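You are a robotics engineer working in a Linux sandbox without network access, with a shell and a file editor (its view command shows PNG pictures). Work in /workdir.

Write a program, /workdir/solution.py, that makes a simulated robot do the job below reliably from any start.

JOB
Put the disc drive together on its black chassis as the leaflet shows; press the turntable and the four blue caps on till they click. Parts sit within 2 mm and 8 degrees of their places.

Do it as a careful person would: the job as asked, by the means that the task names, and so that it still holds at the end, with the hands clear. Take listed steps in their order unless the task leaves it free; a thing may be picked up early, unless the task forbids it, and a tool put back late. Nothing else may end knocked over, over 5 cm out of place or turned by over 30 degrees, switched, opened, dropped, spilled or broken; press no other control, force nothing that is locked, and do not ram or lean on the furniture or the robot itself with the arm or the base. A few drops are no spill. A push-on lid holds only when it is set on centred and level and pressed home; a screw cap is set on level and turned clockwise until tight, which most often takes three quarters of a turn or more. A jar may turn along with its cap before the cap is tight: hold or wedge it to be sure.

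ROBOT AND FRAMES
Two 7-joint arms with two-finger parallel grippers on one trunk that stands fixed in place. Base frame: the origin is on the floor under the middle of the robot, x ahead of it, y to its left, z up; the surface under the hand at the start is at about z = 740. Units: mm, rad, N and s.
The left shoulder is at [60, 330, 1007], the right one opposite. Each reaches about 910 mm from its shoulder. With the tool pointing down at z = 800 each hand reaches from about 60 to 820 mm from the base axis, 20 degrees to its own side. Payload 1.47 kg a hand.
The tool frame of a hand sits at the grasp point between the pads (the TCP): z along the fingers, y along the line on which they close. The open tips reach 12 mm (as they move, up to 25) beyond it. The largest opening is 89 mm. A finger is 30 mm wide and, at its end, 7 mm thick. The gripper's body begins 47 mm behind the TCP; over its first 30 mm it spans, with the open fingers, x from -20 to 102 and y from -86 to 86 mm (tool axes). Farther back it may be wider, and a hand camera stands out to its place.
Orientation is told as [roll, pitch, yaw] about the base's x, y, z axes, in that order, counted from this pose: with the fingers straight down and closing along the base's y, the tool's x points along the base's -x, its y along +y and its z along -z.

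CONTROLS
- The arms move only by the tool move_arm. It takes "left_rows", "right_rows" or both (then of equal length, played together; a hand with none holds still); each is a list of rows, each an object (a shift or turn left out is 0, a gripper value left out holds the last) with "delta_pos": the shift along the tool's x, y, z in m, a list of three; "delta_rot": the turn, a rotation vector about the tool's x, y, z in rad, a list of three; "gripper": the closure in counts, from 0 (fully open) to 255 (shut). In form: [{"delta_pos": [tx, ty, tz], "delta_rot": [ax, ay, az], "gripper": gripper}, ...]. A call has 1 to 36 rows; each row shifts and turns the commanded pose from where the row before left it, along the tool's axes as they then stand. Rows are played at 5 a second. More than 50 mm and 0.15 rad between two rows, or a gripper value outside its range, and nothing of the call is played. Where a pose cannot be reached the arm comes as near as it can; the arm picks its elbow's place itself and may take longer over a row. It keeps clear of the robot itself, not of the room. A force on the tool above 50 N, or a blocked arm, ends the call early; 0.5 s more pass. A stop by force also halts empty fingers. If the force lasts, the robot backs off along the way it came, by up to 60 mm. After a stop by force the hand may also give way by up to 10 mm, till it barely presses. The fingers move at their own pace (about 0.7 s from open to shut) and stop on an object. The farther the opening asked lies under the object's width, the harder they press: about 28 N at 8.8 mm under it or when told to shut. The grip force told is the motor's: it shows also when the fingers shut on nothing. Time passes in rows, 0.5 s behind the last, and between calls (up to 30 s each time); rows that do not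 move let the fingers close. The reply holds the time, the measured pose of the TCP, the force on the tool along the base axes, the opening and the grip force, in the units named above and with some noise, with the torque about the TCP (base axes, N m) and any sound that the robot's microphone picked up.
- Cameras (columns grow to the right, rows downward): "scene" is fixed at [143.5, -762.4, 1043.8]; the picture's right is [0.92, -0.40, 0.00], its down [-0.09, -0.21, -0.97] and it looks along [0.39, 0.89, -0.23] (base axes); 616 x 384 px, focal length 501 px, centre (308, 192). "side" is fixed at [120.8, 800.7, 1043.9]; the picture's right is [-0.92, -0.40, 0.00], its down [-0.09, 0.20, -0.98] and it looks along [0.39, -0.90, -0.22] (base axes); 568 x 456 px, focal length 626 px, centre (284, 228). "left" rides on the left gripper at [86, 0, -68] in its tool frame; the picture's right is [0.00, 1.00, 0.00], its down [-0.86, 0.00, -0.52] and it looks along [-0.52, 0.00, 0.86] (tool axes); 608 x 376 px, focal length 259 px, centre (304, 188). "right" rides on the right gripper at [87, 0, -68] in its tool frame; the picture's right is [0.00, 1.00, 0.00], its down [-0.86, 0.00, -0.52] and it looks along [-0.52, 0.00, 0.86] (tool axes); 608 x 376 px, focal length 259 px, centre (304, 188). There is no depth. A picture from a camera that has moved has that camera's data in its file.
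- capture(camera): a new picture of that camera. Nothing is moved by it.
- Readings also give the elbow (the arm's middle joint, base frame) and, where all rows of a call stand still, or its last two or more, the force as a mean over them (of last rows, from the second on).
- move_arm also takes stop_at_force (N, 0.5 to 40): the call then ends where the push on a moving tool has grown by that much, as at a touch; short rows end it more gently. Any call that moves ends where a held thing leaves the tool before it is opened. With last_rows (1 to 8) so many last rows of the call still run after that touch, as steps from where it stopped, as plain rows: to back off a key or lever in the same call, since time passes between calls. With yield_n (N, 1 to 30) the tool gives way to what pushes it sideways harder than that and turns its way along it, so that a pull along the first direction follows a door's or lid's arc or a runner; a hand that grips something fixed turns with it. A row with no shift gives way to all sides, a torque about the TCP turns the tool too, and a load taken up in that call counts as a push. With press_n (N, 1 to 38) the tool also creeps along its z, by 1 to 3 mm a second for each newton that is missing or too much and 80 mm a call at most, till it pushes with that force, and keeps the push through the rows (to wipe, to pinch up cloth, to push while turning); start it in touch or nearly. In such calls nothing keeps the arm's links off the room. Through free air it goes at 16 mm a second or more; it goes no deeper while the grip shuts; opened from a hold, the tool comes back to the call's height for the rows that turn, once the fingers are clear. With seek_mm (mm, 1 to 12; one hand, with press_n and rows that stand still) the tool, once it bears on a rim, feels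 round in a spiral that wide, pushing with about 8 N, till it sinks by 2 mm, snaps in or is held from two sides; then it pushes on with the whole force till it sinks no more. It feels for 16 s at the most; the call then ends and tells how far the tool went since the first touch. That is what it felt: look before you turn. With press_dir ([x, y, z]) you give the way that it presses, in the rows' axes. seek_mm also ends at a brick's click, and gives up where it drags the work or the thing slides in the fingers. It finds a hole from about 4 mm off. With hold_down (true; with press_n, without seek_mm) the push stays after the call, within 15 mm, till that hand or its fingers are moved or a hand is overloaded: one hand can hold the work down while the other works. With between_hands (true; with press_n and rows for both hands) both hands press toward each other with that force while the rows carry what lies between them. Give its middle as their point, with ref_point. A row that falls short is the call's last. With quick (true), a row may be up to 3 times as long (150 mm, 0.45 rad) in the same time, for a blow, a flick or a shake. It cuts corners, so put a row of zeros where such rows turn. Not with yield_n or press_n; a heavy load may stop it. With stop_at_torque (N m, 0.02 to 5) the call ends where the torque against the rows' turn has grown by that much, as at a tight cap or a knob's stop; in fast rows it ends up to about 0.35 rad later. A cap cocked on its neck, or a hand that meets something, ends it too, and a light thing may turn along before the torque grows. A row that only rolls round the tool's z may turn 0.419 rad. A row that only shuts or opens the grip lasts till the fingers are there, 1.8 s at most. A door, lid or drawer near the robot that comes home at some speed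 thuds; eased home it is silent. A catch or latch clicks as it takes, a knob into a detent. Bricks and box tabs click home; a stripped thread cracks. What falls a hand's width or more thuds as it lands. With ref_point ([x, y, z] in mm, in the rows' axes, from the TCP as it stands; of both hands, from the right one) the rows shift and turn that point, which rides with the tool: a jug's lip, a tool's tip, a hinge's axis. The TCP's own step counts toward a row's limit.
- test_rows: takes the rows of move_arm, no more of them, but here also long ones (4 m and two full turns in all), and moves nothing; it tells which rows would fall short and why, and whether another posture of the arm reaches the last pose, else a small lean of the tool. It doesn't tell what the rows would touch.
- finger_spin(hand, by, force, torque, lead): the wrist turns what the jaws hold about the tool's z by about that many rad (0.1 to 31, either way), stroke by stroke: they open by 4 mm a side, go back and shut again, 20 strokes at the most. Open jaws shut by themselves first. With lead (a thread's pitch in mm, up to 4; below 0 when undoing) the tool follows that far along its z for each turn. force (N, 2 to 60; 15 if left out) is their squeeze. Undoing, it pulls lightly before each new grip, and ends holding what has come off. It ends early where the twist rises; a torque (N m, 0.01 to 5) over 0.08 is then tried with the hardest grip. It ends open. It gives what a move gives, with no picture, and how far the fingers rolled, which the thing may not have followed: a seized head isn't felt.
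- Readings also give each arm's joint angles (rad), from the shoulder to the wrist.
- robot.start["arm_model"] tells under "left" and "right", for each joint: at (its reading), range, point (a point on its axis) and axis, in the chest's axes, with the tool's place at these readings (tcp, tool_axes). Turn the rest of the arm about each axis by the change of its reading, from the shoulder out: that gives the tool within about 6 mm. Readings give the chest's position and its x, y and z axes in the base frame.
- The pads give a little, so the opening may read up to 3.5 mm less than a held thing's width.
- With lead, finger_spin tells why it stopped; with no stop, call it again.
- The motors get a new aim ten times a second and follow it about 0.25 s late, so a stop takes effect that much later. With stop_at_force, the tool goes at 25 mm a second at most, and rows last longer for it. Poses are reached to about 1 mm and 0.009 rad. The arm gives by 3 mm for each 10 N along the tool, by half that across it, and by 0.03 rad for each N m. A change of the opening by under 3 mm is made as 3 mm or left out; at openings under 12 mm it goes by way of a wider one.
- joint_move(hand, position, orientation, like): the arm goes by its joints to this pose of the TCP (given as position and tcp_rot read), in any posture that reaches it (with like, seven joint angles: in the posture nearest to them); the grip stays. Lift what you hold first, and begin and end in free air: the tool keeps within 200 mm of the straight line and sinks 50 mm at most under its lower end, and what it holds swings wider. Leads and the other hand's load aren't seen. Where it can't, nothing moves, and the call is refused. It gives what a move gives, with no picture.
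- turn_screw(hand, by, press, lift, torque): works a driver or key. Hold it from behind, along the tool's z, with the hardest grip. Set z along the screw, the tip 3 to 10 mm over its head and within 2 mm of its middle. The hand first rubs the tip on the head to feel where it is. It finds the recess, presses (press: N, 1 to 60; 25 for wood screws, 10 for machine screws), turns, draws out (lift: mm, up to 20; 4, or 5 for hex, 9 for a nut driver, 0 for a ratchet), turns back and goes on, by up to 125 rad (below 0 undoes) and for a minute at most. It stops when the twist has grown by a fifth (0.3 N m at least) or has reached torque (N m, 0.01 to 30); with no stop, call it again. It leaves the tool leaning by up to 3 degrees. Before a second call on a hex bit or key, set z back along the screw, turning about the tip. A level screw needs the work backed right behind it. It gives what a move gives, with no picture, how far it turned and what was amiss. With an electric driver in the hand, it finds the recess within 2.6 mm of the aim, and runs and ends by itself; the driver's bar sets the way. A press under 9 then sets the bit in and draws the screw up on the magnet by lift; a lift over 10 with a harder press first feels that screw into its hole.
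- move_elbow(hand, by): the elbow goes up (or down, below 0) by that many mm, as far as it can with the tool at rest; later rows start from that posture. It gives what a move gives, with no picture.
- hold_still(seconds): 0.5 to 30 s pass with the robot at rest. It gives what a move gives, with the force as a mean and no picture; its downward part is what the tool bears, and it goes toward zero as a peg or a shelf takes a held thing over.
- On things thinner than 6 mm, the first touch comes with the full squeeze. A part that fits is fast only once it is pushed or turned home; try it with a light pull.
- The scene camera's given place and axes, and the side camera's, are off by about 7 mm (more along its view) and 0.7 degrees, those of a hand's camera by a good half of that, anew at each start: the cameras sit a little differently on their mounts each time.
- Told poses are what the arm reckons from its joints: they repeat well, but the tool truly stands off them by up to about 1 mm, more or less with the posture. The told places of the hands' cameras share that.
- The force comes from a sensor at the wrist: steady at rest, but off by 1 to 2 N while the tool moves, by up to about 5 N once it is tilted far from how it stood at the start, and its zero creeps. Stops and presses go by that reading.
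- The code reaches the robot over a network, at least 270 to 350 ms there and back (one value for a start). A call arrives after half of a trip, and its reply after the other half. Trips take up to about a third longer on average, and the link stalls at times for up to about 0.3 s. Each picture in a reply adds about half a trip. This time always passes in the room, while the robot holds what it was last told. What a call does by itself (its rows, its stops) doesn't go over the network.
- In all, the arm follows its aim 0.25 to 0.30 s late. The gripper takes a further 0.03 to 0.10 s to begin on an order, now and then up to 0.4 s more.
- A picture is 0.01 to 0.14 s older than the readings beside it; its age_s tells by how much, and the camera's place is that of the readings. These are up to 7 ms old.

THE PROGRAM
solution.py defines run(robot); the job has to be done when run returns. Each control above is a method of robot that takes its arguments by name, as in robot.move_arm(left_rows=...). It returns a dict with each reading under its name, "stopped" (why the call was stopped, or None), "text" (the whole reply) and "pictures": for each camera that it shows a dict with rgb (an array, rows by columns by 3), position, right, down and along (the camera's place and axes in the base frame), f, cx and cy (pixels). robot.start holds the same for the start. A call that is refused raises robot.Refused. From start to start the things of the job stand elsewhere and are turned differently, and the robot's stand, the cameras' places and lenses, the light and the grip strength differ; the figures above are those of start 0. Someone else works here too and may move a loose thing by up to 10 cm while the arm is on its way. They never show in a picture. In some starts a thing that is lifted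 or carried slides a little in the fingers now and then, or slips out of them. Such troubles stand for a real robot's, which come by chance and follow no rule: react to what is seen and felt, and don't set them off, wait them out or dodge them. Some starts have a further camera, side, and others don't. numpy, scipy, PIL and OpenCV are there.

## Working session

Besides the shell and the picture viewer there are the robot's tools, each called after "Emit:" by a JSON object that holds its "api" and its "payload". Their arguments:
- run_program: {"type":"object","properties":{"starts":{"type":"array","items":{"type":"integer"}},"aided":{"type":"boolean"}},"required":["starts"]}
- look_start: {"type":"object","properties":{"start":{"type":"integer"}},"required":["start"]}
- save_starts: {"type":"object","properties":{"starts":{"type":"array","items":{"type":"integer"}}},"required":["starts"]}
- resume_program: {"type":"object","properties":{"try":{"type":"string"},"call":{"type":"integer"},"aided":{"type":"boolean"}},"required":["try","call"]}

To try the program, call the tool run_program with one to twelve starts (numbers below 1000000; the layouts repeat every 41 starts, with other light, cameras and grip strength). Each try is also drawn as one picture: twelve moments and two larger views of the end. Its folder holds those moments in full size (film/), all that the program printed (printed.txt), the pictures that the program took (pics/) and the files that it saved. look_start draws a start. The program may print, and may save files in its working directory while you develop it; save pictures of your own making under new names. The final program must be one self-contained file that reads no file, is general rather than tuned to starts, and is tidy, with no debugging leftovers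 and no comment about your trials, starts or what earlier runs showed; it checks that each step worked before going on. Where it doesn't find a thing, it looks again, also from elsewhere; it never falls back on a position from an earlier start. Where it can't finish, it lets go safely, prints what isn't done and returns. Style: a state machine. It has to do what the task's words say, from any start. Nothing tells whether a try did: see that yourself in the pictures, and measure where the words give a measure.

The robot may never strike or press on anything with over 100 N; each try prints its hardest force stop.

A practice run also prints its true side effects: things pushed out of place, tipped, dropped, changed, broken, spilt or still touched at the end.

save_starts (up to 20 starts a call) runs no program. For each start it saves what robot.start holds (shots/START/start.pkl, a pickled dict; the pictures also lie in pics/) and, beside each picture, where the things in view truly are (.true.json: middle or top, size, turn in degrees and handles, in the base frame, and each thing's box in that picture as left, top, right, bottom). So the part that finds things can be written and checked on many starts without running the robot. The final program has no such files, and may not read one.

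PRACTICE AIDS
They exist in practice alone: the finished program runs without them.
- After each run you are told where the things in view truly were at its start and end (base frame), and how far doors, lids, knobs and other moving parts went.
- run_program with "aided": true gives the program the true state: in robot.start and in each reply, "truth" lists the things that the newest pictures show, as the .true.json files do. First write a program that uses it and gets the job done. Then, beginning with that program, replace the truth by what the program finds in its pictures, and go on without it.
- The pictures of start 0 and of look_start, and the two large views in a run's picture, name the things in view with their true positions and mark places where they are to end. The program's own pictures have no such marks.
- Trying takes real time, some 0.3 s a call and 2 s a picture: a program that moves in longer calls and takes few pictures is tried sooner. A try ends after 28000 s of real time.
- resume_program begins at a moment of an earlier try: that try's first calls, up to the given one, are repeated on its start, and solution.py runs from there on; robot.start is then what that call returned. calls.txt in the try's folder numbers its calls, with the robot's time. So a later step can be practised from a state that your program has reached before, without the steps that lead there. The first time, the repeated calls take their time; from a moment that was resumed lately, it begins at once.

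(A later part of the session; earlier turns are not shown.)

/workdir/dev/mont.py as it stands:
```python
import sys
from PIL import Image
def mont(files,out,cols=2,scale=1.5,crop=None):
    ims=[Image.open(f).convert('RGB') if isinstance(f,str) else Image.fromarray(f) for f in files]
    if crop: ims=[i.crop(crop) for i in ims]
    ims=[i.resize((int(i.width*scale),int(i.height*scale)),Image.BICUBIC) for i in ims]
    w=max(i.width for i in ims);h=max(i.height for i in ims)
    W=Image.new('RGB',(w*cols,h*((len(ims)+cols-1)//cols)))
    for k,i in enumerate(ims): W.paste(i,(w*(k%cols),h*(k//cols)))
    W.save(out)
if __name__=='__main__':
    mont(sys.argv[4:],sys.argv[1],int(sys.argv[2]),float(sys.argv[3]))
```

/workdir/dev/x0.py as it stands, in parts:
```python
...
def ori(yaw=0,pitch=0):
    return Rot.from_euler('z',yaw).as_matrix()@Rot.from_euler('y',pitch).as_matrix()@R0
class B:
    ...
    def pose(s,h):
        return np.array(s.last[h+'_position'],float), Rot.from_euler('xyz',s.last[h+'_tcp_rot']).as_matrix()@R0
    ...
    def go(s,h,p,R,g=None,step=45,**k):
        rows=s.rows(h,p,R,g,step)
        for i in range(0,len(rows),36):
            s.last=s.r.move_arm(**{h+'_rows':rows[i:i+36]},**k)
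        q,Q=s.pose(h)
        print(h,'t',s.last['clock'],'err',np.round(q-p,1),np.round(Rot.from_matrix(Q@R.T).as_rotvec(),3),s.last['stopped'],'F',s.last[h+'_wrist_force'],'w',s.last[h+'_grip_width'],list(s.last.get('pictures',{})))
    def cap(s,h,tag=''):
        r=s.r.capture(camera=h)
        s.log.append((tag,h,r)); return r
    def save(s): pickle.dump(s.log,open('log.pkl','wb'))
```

View /tmp/a.png

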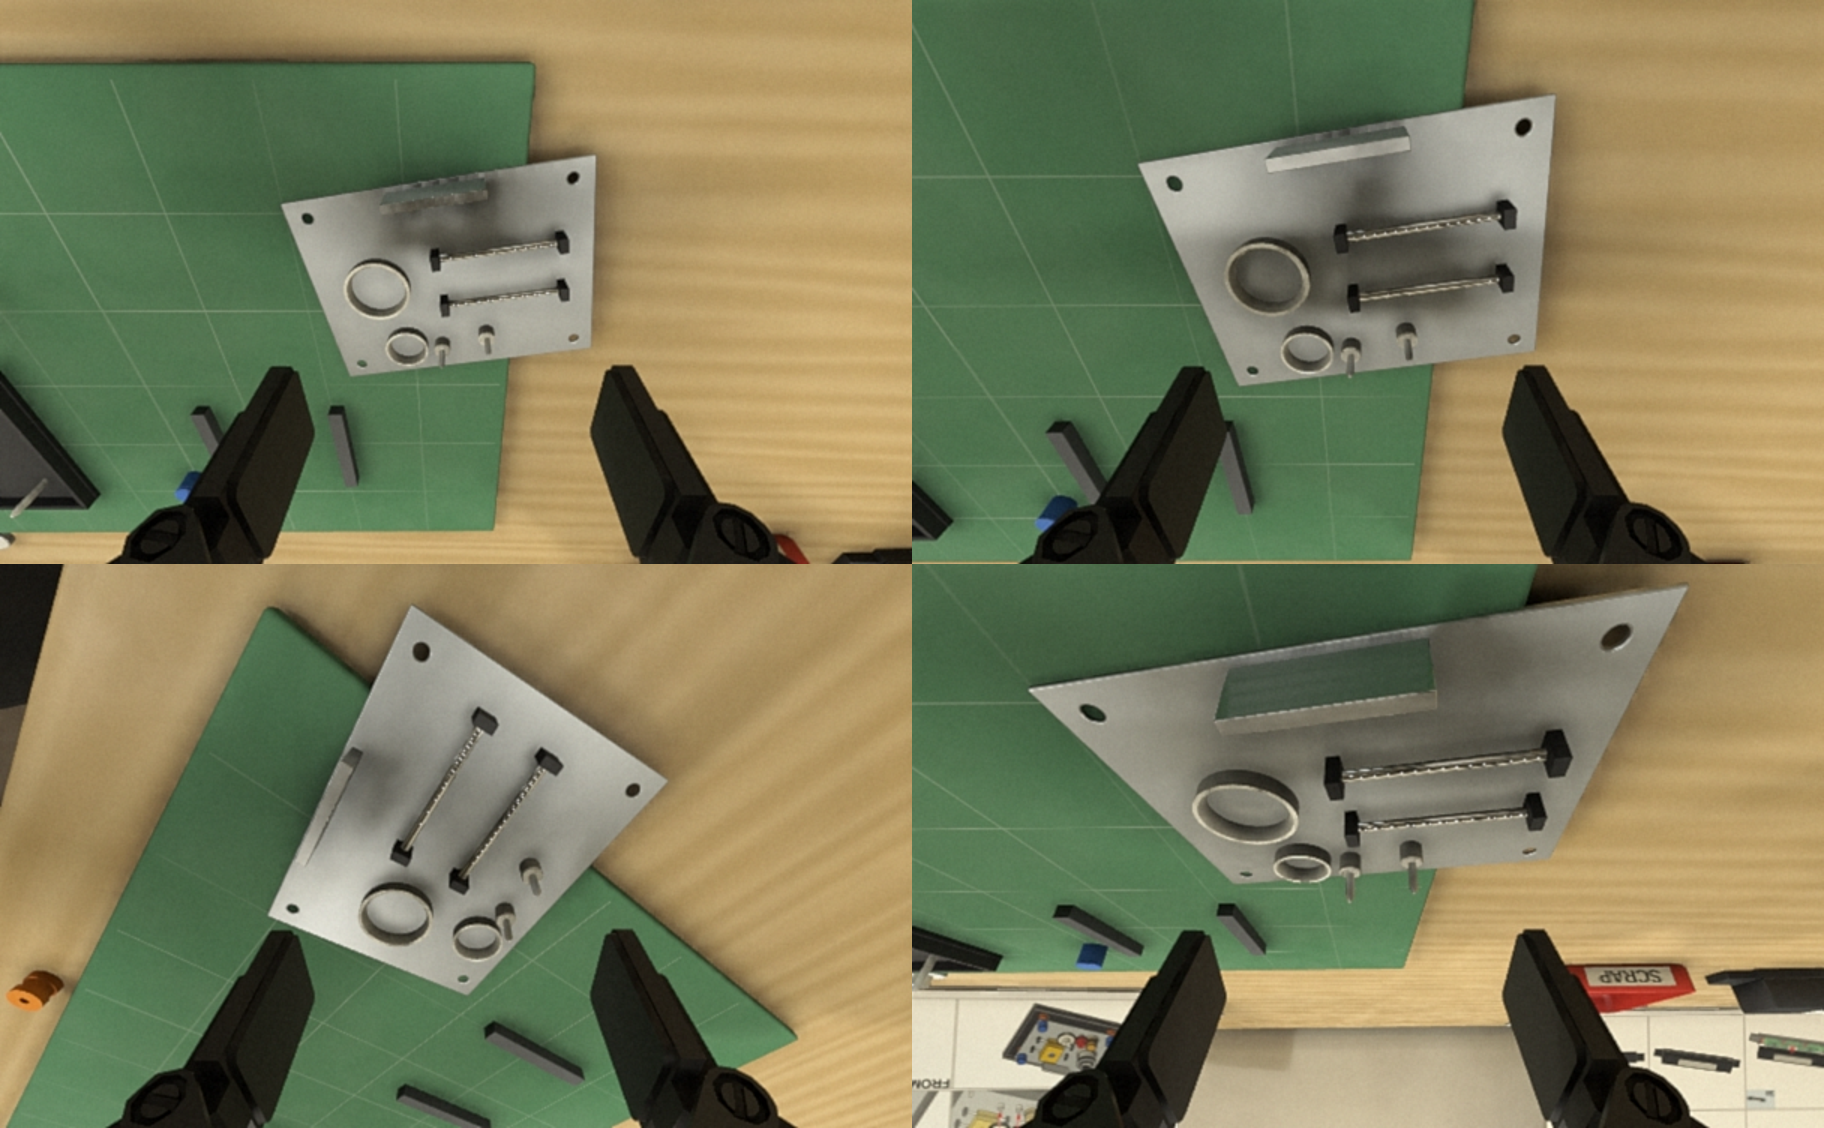

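View /tmp/b.png

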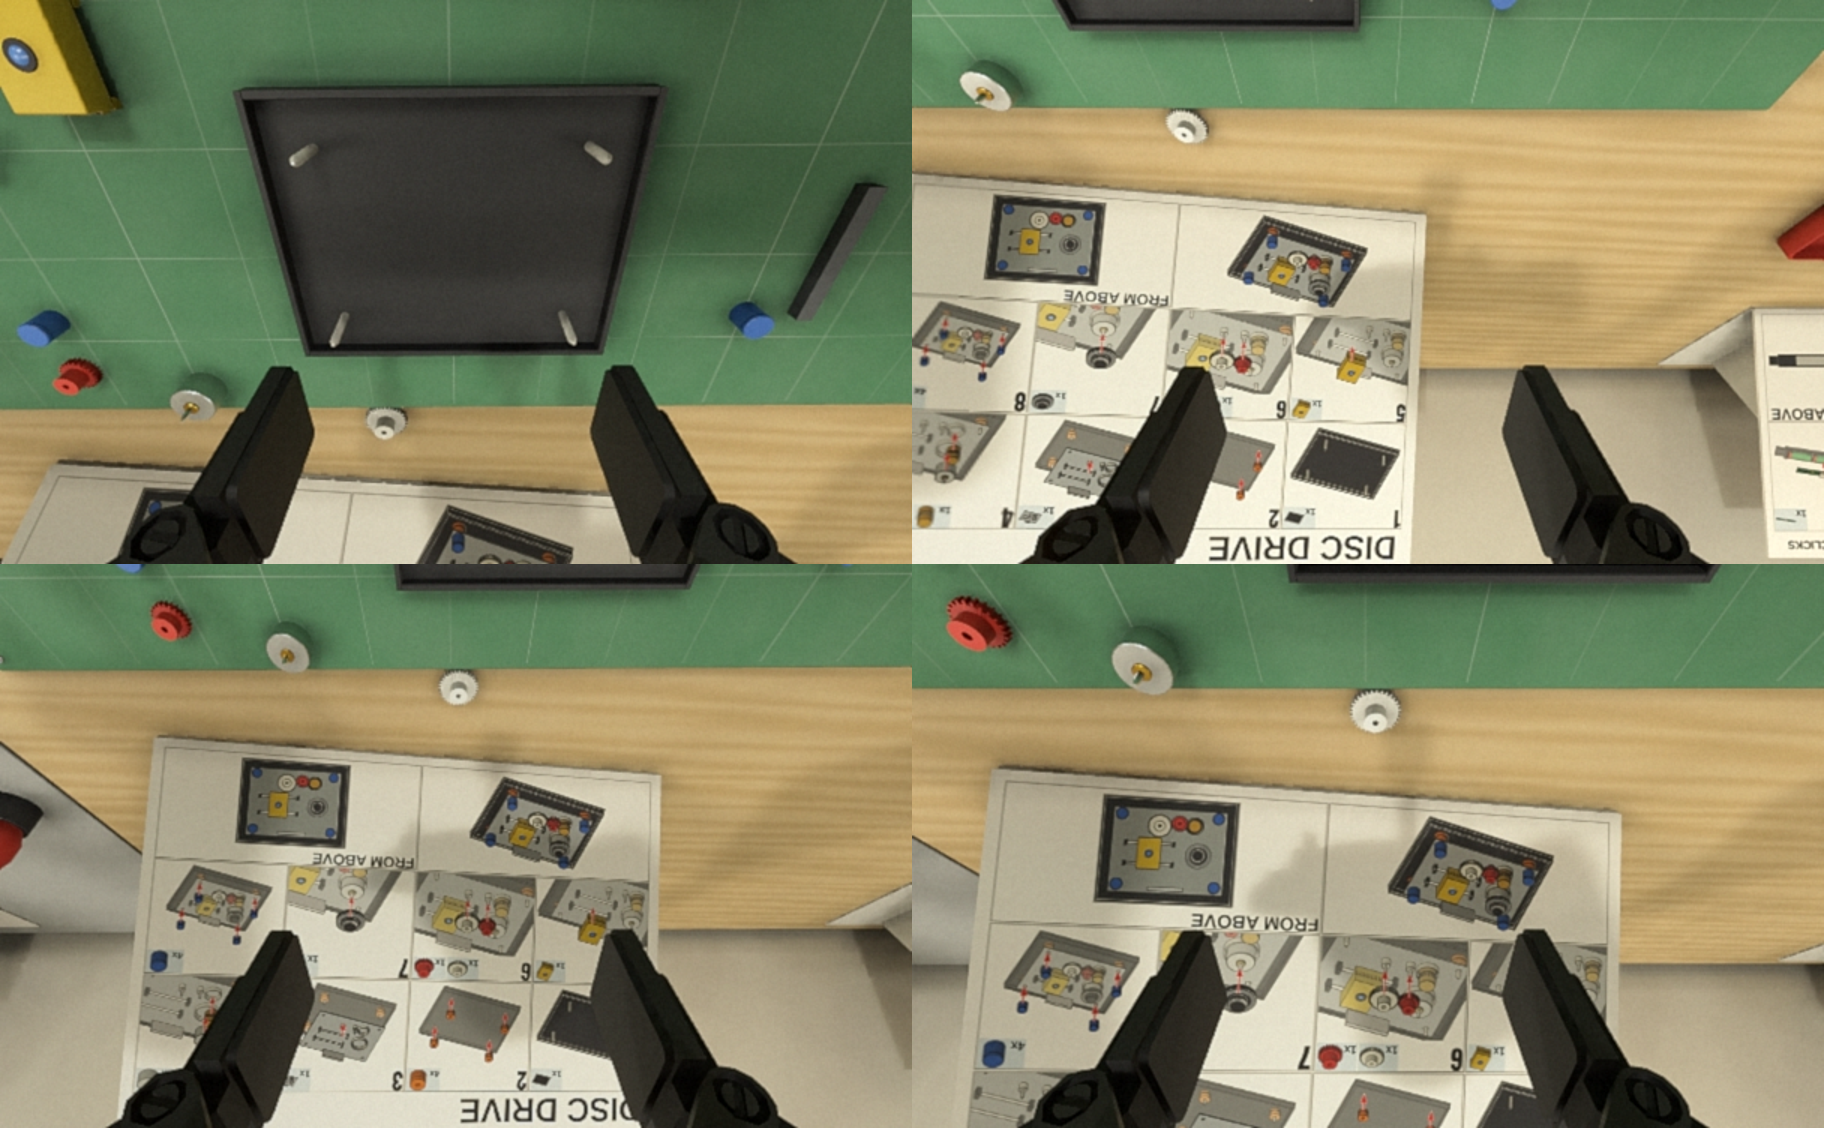

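View /tmp/c.png

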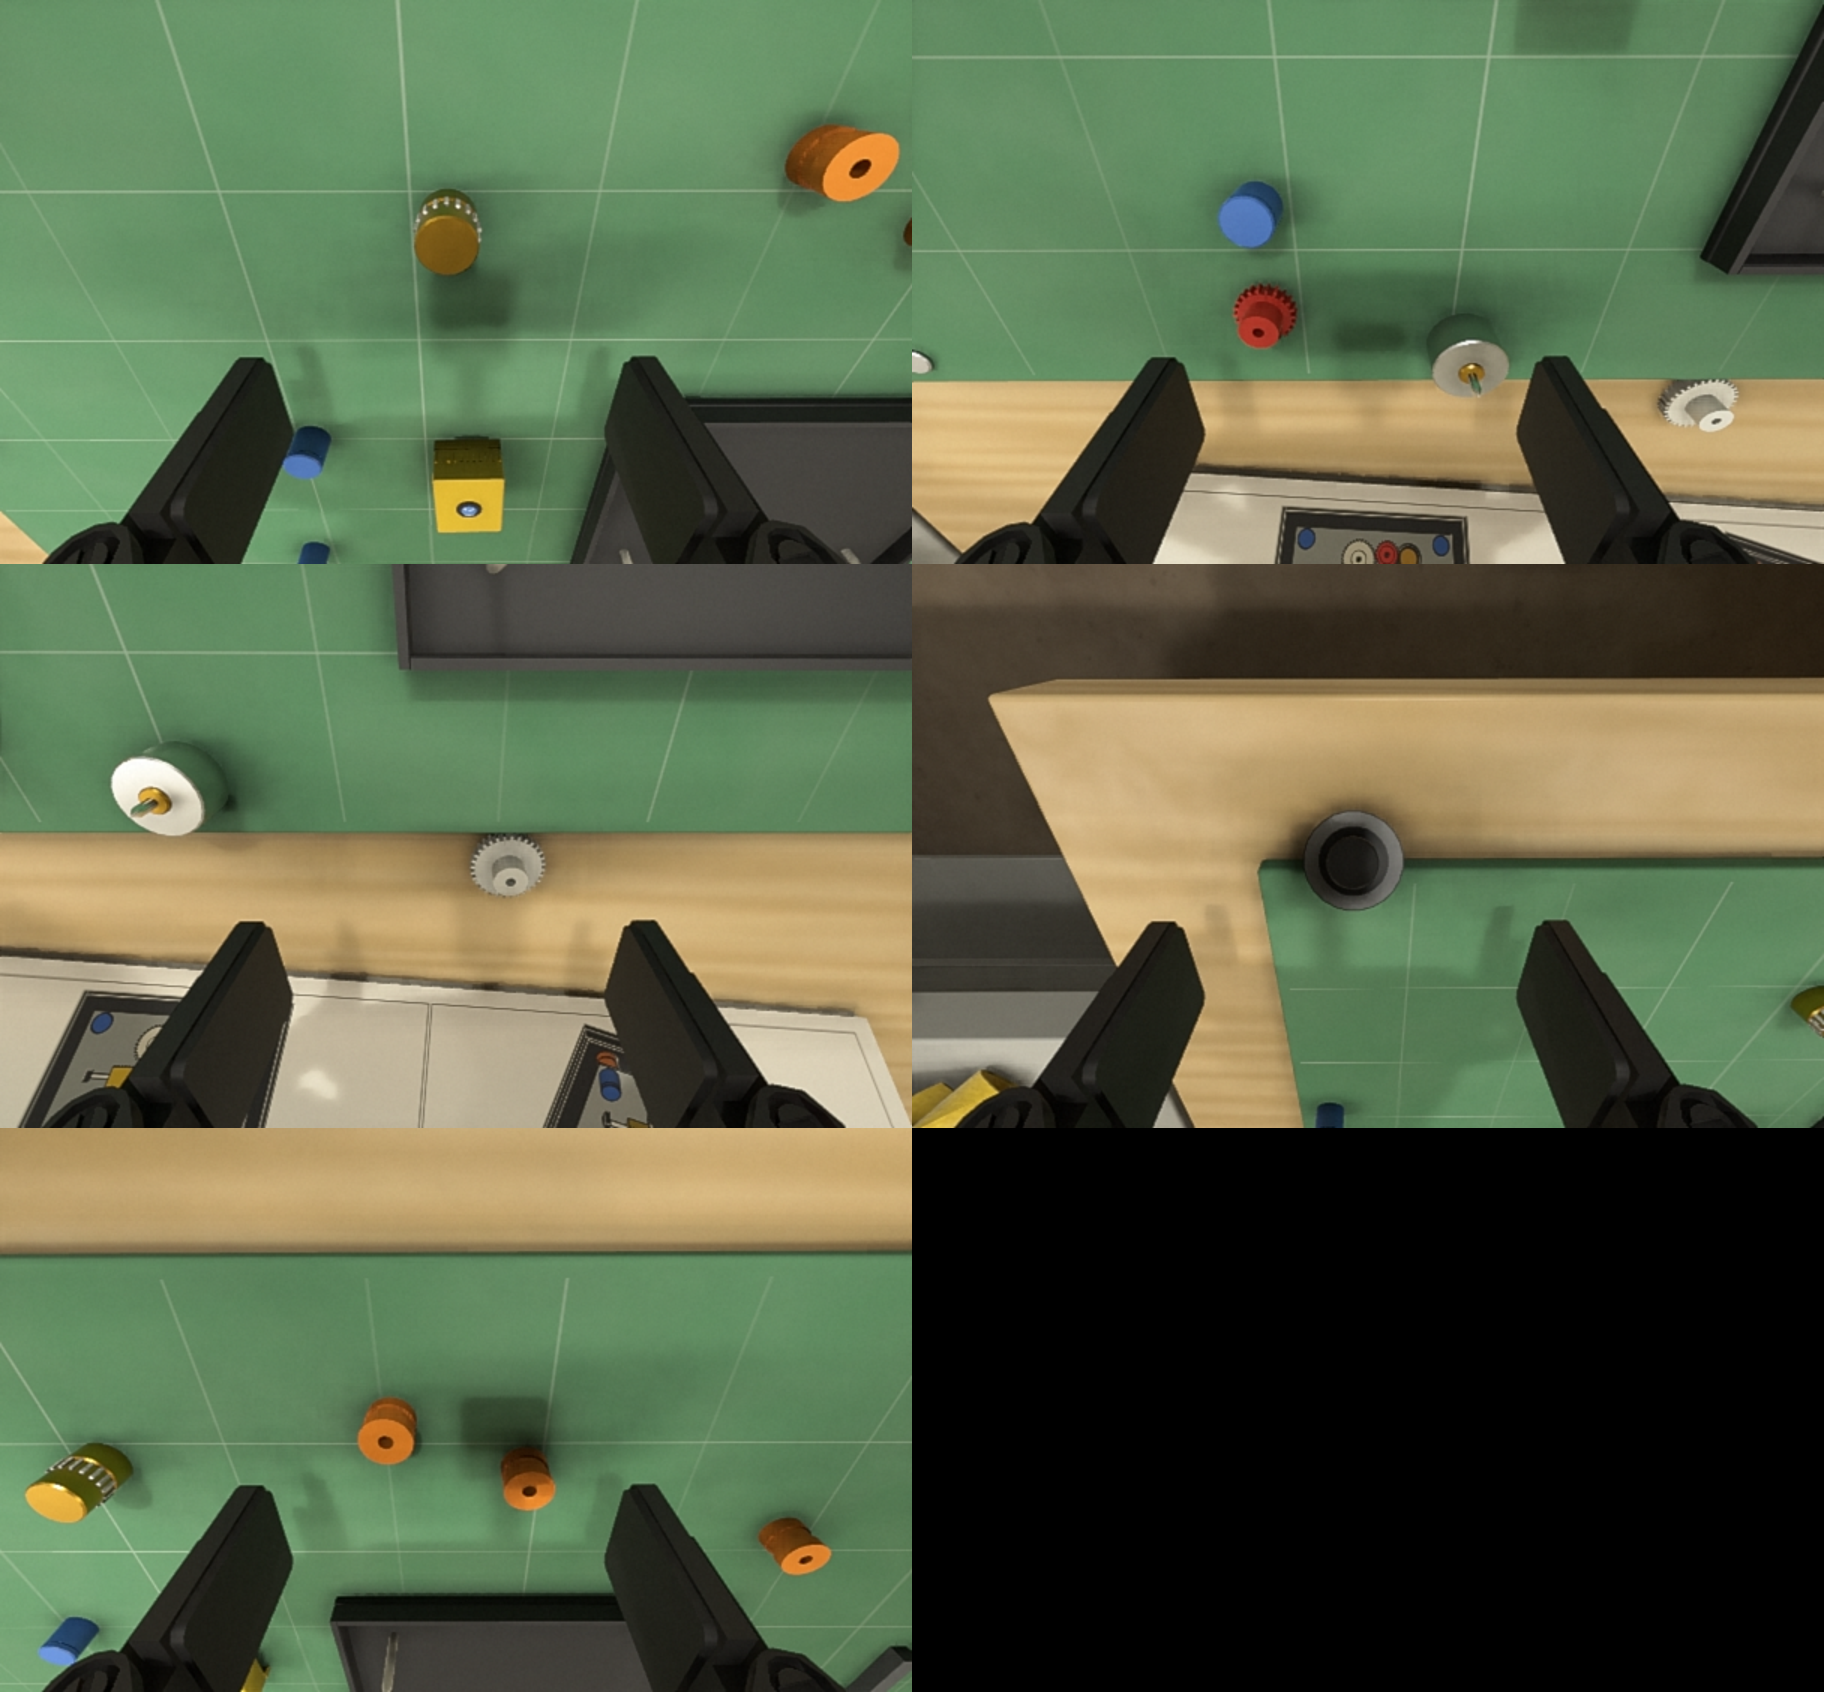

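```bash
cd /workdir
cat dev/x0.py > solution.py; cat >> solution.py <<'E'
def run(robot):
    b=B(robot); T=time.time()
    b.go('right',[400,-350,1000],ori(0))
    for g in [0,32,64,96,128,160,192,208,224,240,255,200,0]:
        b.last=robot.move_arm(right_rows=[dict(gripper=g)]); print(g,b.last['right_grip_width'],b.last['right_grip_force'],b.last['clock'])
    for p,o in [([772,-44,780],ori(0)),([772,-44,780],ori(0.38,-0.3)),([500,-100,780],ori(1.57))]:
        p0,Ra=b.pose('right')
        r=robot.test_rows(right_rows=[dict(delta_pos=list(map(float,Ra.T@(np.array(p)-p0)/1000)),delta_rot=list(map(float,Rot.from_matrix(Ra.T@o).as_rotvec())))])
        print({k:v for k,v in r.items() if k!='truth'})
    print('time',time.time()-T)
    def view(h,tgt,yaw,pitch,d,tag,g=None):
        R=ori(yaw,pitch); c=np.array([86,0,-68.]); al=np.array([-.52,0,.855])
        b.go(h,np.array(tgt)-R@(c+al*d),R,g); b.cap(h,tag)
    b.go('left',[475,320,900],ori(0))
    for yaw,pitch,d in [(0,0.3,150),(1.57,0.3,150),(3.14,0.2,150),(3.14,-0.3,170),(1.57,-0.4,180),(0.16,-0.55,175)]:
        view('left',[475,320,750],yaw,pitch,d,'deck')
    b.go('left',[500,200,900],ori(0))
    for yaw,pitch,d in [(0,0.3,180),(0,-0.4,200),(1.57,0.1,190),(1.57,-0.4,210),(0.8,0,180)]:
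        view('left',[581,0,755],yaw,pitch,d,'chassis')
    b.go('left',[500,200,900],ori(0))
    for g in [0,128,200,255]:
        b.go('left',[500,200,800],ori(0),g)
        b.go('left',[500,200,745],ori(0),g,stop_at_force=4)
        print('touch',g,b.last['left_position'],b.last['text'][-300:] if g==0 else '')
        b.go('left',[500,200,800],ori(0),g); b.cap('left','fingers')
    b.go('left',[450,330,1000],ori(0),0)
    b.go('right',[500,-140,850],ori(0)); r=b.cap('right','sled0')
    r=b.cap('scene')
    c=[t for t in r['truth'] if t['name']=='laser sled'][0]['centre']; print(c)
    for yaw,pitch,d in [(0,0.2,140),(0,-0.6,150),(-1.57,-0.6,150),(-3.14,0,140),(-0.8,-0.6,150)]:
        view('right',c,yaw,pitch,d,'sled')
    b.go('right',[500,-140,900],ori(0))
    b.save(); print('time',time.time()-T)
E
```

```text
(no output)
```

Emit:
{"api": "run_program", "payload": {"starts": [0], "aided": true}}

```text
start 0: the program ran to its end; ended at 110 s after 73 calls; force stops 0; side effects: none; picture: runs/005_start0/film.png
truly, at the start (base frame, mm): rubber damper middle [372.0, 130.0, 746.0], turned 145.0 degrees; rubber damper middle [481.0, 90.0, 754.0], turned -81.0 degrees; rubber damper middle [450.0, -6.0, 754.0], turned 138.0 degrees; rubber damper middle [432.0, -47.0, 754.0], turned 73.0 degrees; steel deck middle [475.0, 320.0, 758.0], turned 99.0 degrees; spindle motor middle [676.0, -146.0, 760.0], turned -34.0 degrees; feed motor middle [448.0, -140.0, 757.0], turned 120.0 degrees; small gear middle [662.0, -211.0, 754.0], turned -125.0 degrees; large gear middle [712.0, -45.0, 746.0], turned 99.0 degrees; laser sled middle [507.0, -140.0, 756.0], turned 89.0 degrees; retaining cap middle [625.0, 150.0, 754.0], turned -35.0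 degrees; retaining cap middle [533.0, -334.0, 754.0], turned 109.0 degrees; retaining cap middle [540.0, -194.0, 754.0], turned 91.0 degrees; retaining cap middle [627.0, -209.0, 754.0], turned 62.0 degrees; turntable middle [380.0, -319.0, 752.0], turned -110.0 degrees; green antistatic board middle [541.0, 0.0, 747.0], turned -90.0 degrees
truly, at the end (base frame, mm): rubber damper middle [372.0, 130.0, 746.0], turned 145.0 degrees; rubber damper middle [481.0, 90.0, 754.0], turned -81.0 degrees; rubber damper middle [450.0, -6.0, 754.0], turned 138.0 degrees; rubber damper middle [432.0, -47.0, 754.0], turned 73.0 degrees; steel deck middle [475.0, 320.0, 758.0], turned 99.0 degrees; spindle motor middle [676.0, -146.0, 760.0], turned -34.0 degrees; feed motor middle [448.0, -140.0, 757.0], turned 120.0 degrees; small gear middle [662.0, -211.0, 754.0], turned -125.0 degrees; large gear middle [712.0, -45.0, 746.0], turned 99.0 degrees; laser sled middle [507.0, -140.0, 756.0], turned 89.0 degrees; retaining cap middle [625.0, 150.0, 754.0], turned -35.0 degrees; retaining cap middle [533.0, -334.0, 754.0], turned 109.0 degrees; retaining cap middle [540.0, -194.0, 754.0], turned 91.0 degrees; retaining cap middle [627.0, -209.0, 754.0], turned 62.0 degrees; turntable middle [380.0, -319.0, 752.0], turned -110.0 degrees; green antistatic board middle [541.0, 0.0, 747.0], turned -90.0 degrees
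061]
chest position: [-0.0, -0.1, 1007.2]
chest axes: [[1.0, 0.0, 0.0], [0.0, 1.0, 0.0], [0.0, 0.0, 1.0]]
stopped in row 2 (left hand): the force on the tool changed by as much as was asked; the commanded pose now lies on the row's line, as far along as the tool got
left t 67.8 err [-0.7  0.3  0.1] [ 0.    -0.002  0.002] None F [0.1, -0.1, -0.1] w 88.8 []
left t 69.9 err [ 0.5 -0.2  0.1] [0.    0.    0.002] None F [0.4, 0.0, -0.4] w 43.9 []
left t 72.3 err [ 0.1 -0.2 26.6] [0.    0.    0.002] stopped in row 2 (left hand): the force on the tool changed by as much as was asked; the commanded pose now lies on the row's line, as far along as the tool got F [0.1, -0.3, 0.5] w 43.9 []
touch 128 [500.1, 199.8, 771.6] 
left t 73.4 err [-0.3  0.7  0.1] [ 0.    -0.002  0.002] None F [0.0, -0.1, -0.6] w 43.9 []
left t 75.0 err [-0.3  0.6  0. ] [ 0.     0.    -0.007] None F [0.2, 0.0, -0.3] w 18.9 []
left t 77.4 err [ 0.7 -0.8 28. ] [ 0.     0.    -0.004] stopped in row 2 (left hand): the force on the tool changed by as much as was asked; the commanded pose now lies on the row's line, as far along as the tool got F [-0.4, -0.2, 0.2] w 18.9 []
touch 200 [500.7, 199.2, 773.0] 
left t 78.5 err [-0.4  0.5  0.3] [ 0.     0.    -0.002] None F [0.3, 0.1, 0.2] w 18.9 []
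left t 80.6 err [0.4 0.  0.2] [0.    0.    0.007] None F [-0.4, -0.2, -0.3] w 0.0 []
left t 83.0 err [ 0.2  0.  27.3] [ 0.    -0.002  0.004] stopped in row 2 (left hand): the force on the tool changed by as much as was asked; the commanded pose now lies on the row's line, as far along as the tool got F [-0.1, 0.1, 0.6] w 0.0 []
touch 255 [500.2, 200.0, 772.3] 
left t 84.0 err [-0.1  0.   0.3] [ 0.     0.002 -0.005] None F [0.0, -0.4, -0.5] w 0.0 []
left t 86.6 err [-0.2 -0.7  0.6] [-0.002 -0.     0.002] None F [-0.1, 0.1, -0.2] w 88.8 []
right t 88.9 err [-0.5  0.   0.1] [-0.003  0.003  0.   ] None F [-0.3, 0.0, -0.1] w 88.8 []
[507.0, -140.0, 756.0]
right t 91.3 err [ 0.1  0.5 -0.4] [ 0.005 -0.004 -0.003] None F [-0.3, -0.4, 0.0] w 88.8 []
right t 94.0 err [ 0.2 -0.9  0.4] [-0.002 -0.002  0.008] None F [-0.2, 0.6, -0.2] w 88.8 []
right t 97.9 err [0.2 0.1 0.1] [ 0.     0.007 -0.009] None F [0.3, -0.1, 0.1] w 88.8 []
right t 101.7 err [-0.   0.3 -0.3] [-0.001 -0.002  0.002] None F [0.2, 0.0, 0.0] w 88.8 []
right t 106.6 err [ 0.1  0.4 -0.3] [-0.     0.002 -0.   ] None F [-0.3, 0.7, -0.1] w 88.8 []
right t 109.6 err [-0.3 -0.2  0.3] [ 0.003 -0.002  0.004] None F [0.3, 0.4, 0.0] w 88.8 []
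time 87.78249716758728
```

```bash
ls /workdir/runs
```

```text
004_start0
005_start0
```

```bash
cd /workdir; cut -c1-700 runs/005_start0/printed.txt | head -42; grep touch runs/005_start0/printed.txt | cut -c1-60; python3 - <<'E'
import sys,glob,pickle; sys.path.insert(0,'dev')
from mont import mont
L=pickle.load(open('runs/005_start0/log.pkl','rb'))
g=lambda t:[r['pictures'][h]['rgb'] for tag,h,r in L if tag==t]
mont(g('deck'),'/tmp/a.png',2,1.5); mont(g('sled')+g('fingers')[2:3],'/tmp/b.png',3,3,(200,90,410,340))
E
```

```text
right t 1.4 err [-0.4  0.1 -0.8] [0.004 0.    0.   ] None F [-0.2, 0.7, 0.4] w 88.8 []
0 88.8 0.0 2.5
32 78.0 0.1 3.7
64 66.7 0.0 5.0
96 55.9 0.0 6.3
128 43.9 0.0 7.6
160 32.9 0.1 8.9
192 22.1 0.1 10.2
208 16.1 0.0 11.9
224 10.8 0.1 13.2
240 6.0 0.0 14.4
255 0.0 21.9 15.7
200 18.9 0.0 17.0
0 88.8 0.0 18.9
{'stopped': None, 'text': 'right hand would fall short: row 1 (row 1: the arm is stretched; short by 49.0 mm and 0.0 rad; no clear posture reaches the last pose from here; it does with the tool turned by [0.367, -0.367, 0.0] rad about the base axes)', 'right hand would fall short': 'row 1 (row 1: the arm is stretched; short by 49.0 mm and 0.0 rad; no clear posture reaches the last pose from here; it does with the tool turned by [0.367, -0.367, 0.0] rad about the base axes)', 'pictures': {}}
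{'stopped': None, 'text': 'every row is in reach', 'every row is in reach': '', 'pictures': {}}
{'stopped': None, 'text': 'right hand would fall short: row 1 (row 1: joint 7 at its end (1 is at the shoulder); short by 83.0 mm and 0.367 rad; another posture of the arm reaches the last pose)', 'right hand would fall short': 'row 1 (row 1: joint 7 at its end (1 is at the shoulder); short by 83.0 mm and 0.367 rad; another posture of the arm reaches the last pose)', 'pictures': {}}
time 13.810672283172607
left t 22.2 err [-0.4 -0.7  0. ] [ 0.     0.002 -0.002] None F [0.0, 0.0, -0.4] w 88.8 []
left t 25.3 err [0.5 0.9 0.4] [0.    0.    0.004] None F [0.2, -0.2, -0.5] w 88.8 []
left t 29.0 err [-0.6 -0.   0.1] [ 0.003 -0.    -0.001] None F [0.2, -0.4, -0.2] w 88.8 []
left t 32.8 err [ 0.2  0.4 -0.5] [-0.    -0.006 -0.002] None F [0.0, -0.1, 0.1] w 88.8 []
left t 35.1 err [ 0.2 -0.4 -0.1] [-0.005  0.002 -0.003] None F [-0.1, 0.1, -0.2] w 88.8 []
left t 38.9 err [ 0.  -0.   0.2] [ 0.003 -0.    -0.001] None F [-0.3, -0.5, -0.1] w 88.8 []
left t 42.5 err [ 0.2  0.1 -0.2] [-0.001  0.004  0.003] None F [0.4, -0.4, -0.4] w 88.8 []
left t 44.9 err [0.2 0.4 0.1] [0.002 0.    0.   ] None F [0.6, 0.3, 0.0] w 88.8 []
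left t 47.4 err [-6.1 12.7  3.9] [-0.005 -0.022  0.001] None F [0.4, 0.1, 0.2] w 88.8 []
left t 49.9 err [0.4 0.1 0.4] [ 0.004 -0.002  0.002] None F [0.2, 0.0, 0.1] w 88.8 []
left t 53.7 err [-0.5 -0.7 -0.4] [-0.003  0.002 -0.001] None F [-0.1, -0.1, -0.4] w 88.8 []
left t 55.6 err [-0.1 36.3  0.6] [-0.295  0.001 -0.003] None F [0.1, -0.2, 0.0] w 88.8 []
left t 58.1 err [-0.6  0.4  0.1] [-0.002  0.002 -0.002] None F [0.0, -0.4, -0.2] w 88.8 []
left t 61.5 err [-0.5 -0.4  0. ] [0.   0.   0.01] None F [0.7, -0.1, -0.4] w 88.8 []
left t 63.8 err [ 0.3  0.3 -0.1] [0.    0.    0.002] None F [0.2, -0.3, -0.2] w 88.8 []
left t 66.7 err [ 0.2 -0.4 15.3] [ 0.     0.    -0.007] stopped in row 2 (left hand): the force on the tool changed by as much as was asked; the commanded pose now lies on the row's line, as far along as the tool got F [-0.2, 0.1, 0.5] w 88.8 []
touch 0 [500.2, 199.6, 760.3] about the tool's z of: [1.047, -5.061]
chest position: [-0.0, -0.1, 1007.2]
chest axes: [[1.0, 0.0, 0.0], [0.0, 1.0, 0.0], [0.0, 0.0, 1.0]]
stopped in row 2 (left hand): the force on the tool changed by as much as was asked; the commanded pose now lies on the row's line, as far along as the tool got
left t 67.8 err [-0.7  0.3  0.1] [ 0.    -0.002  0.002] None F [0.1, -0.1, -0.1] w 88.8 []
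left t 69.9 err [ 0.5 -0.2  0.1] [0.    0.    0.002] None F [0.4, 0.0, -0.4] w 43.9 []
left t 72.3 err [ 0.1 -0.2 26.6] [0.    0.    0.002] stopped in row 2 (left hand): the force on the tool changed by as much as was asked; the commanded pose now lies on the row's line, as far along as the tool got F [0.1, -0.3, 0.5] w 43.9 []
touch 128 [500.1, 199.8, 771.6] 
touch 0 [500.2, 199.6, 760.3] about the tool's z of: [1.047,
touch 128 [500.1, 199.8, 771.6] 
touch 200 [500.7, 199.2, 773.0] 
touch 255 [500.2, 200.0, 772.3] 
```

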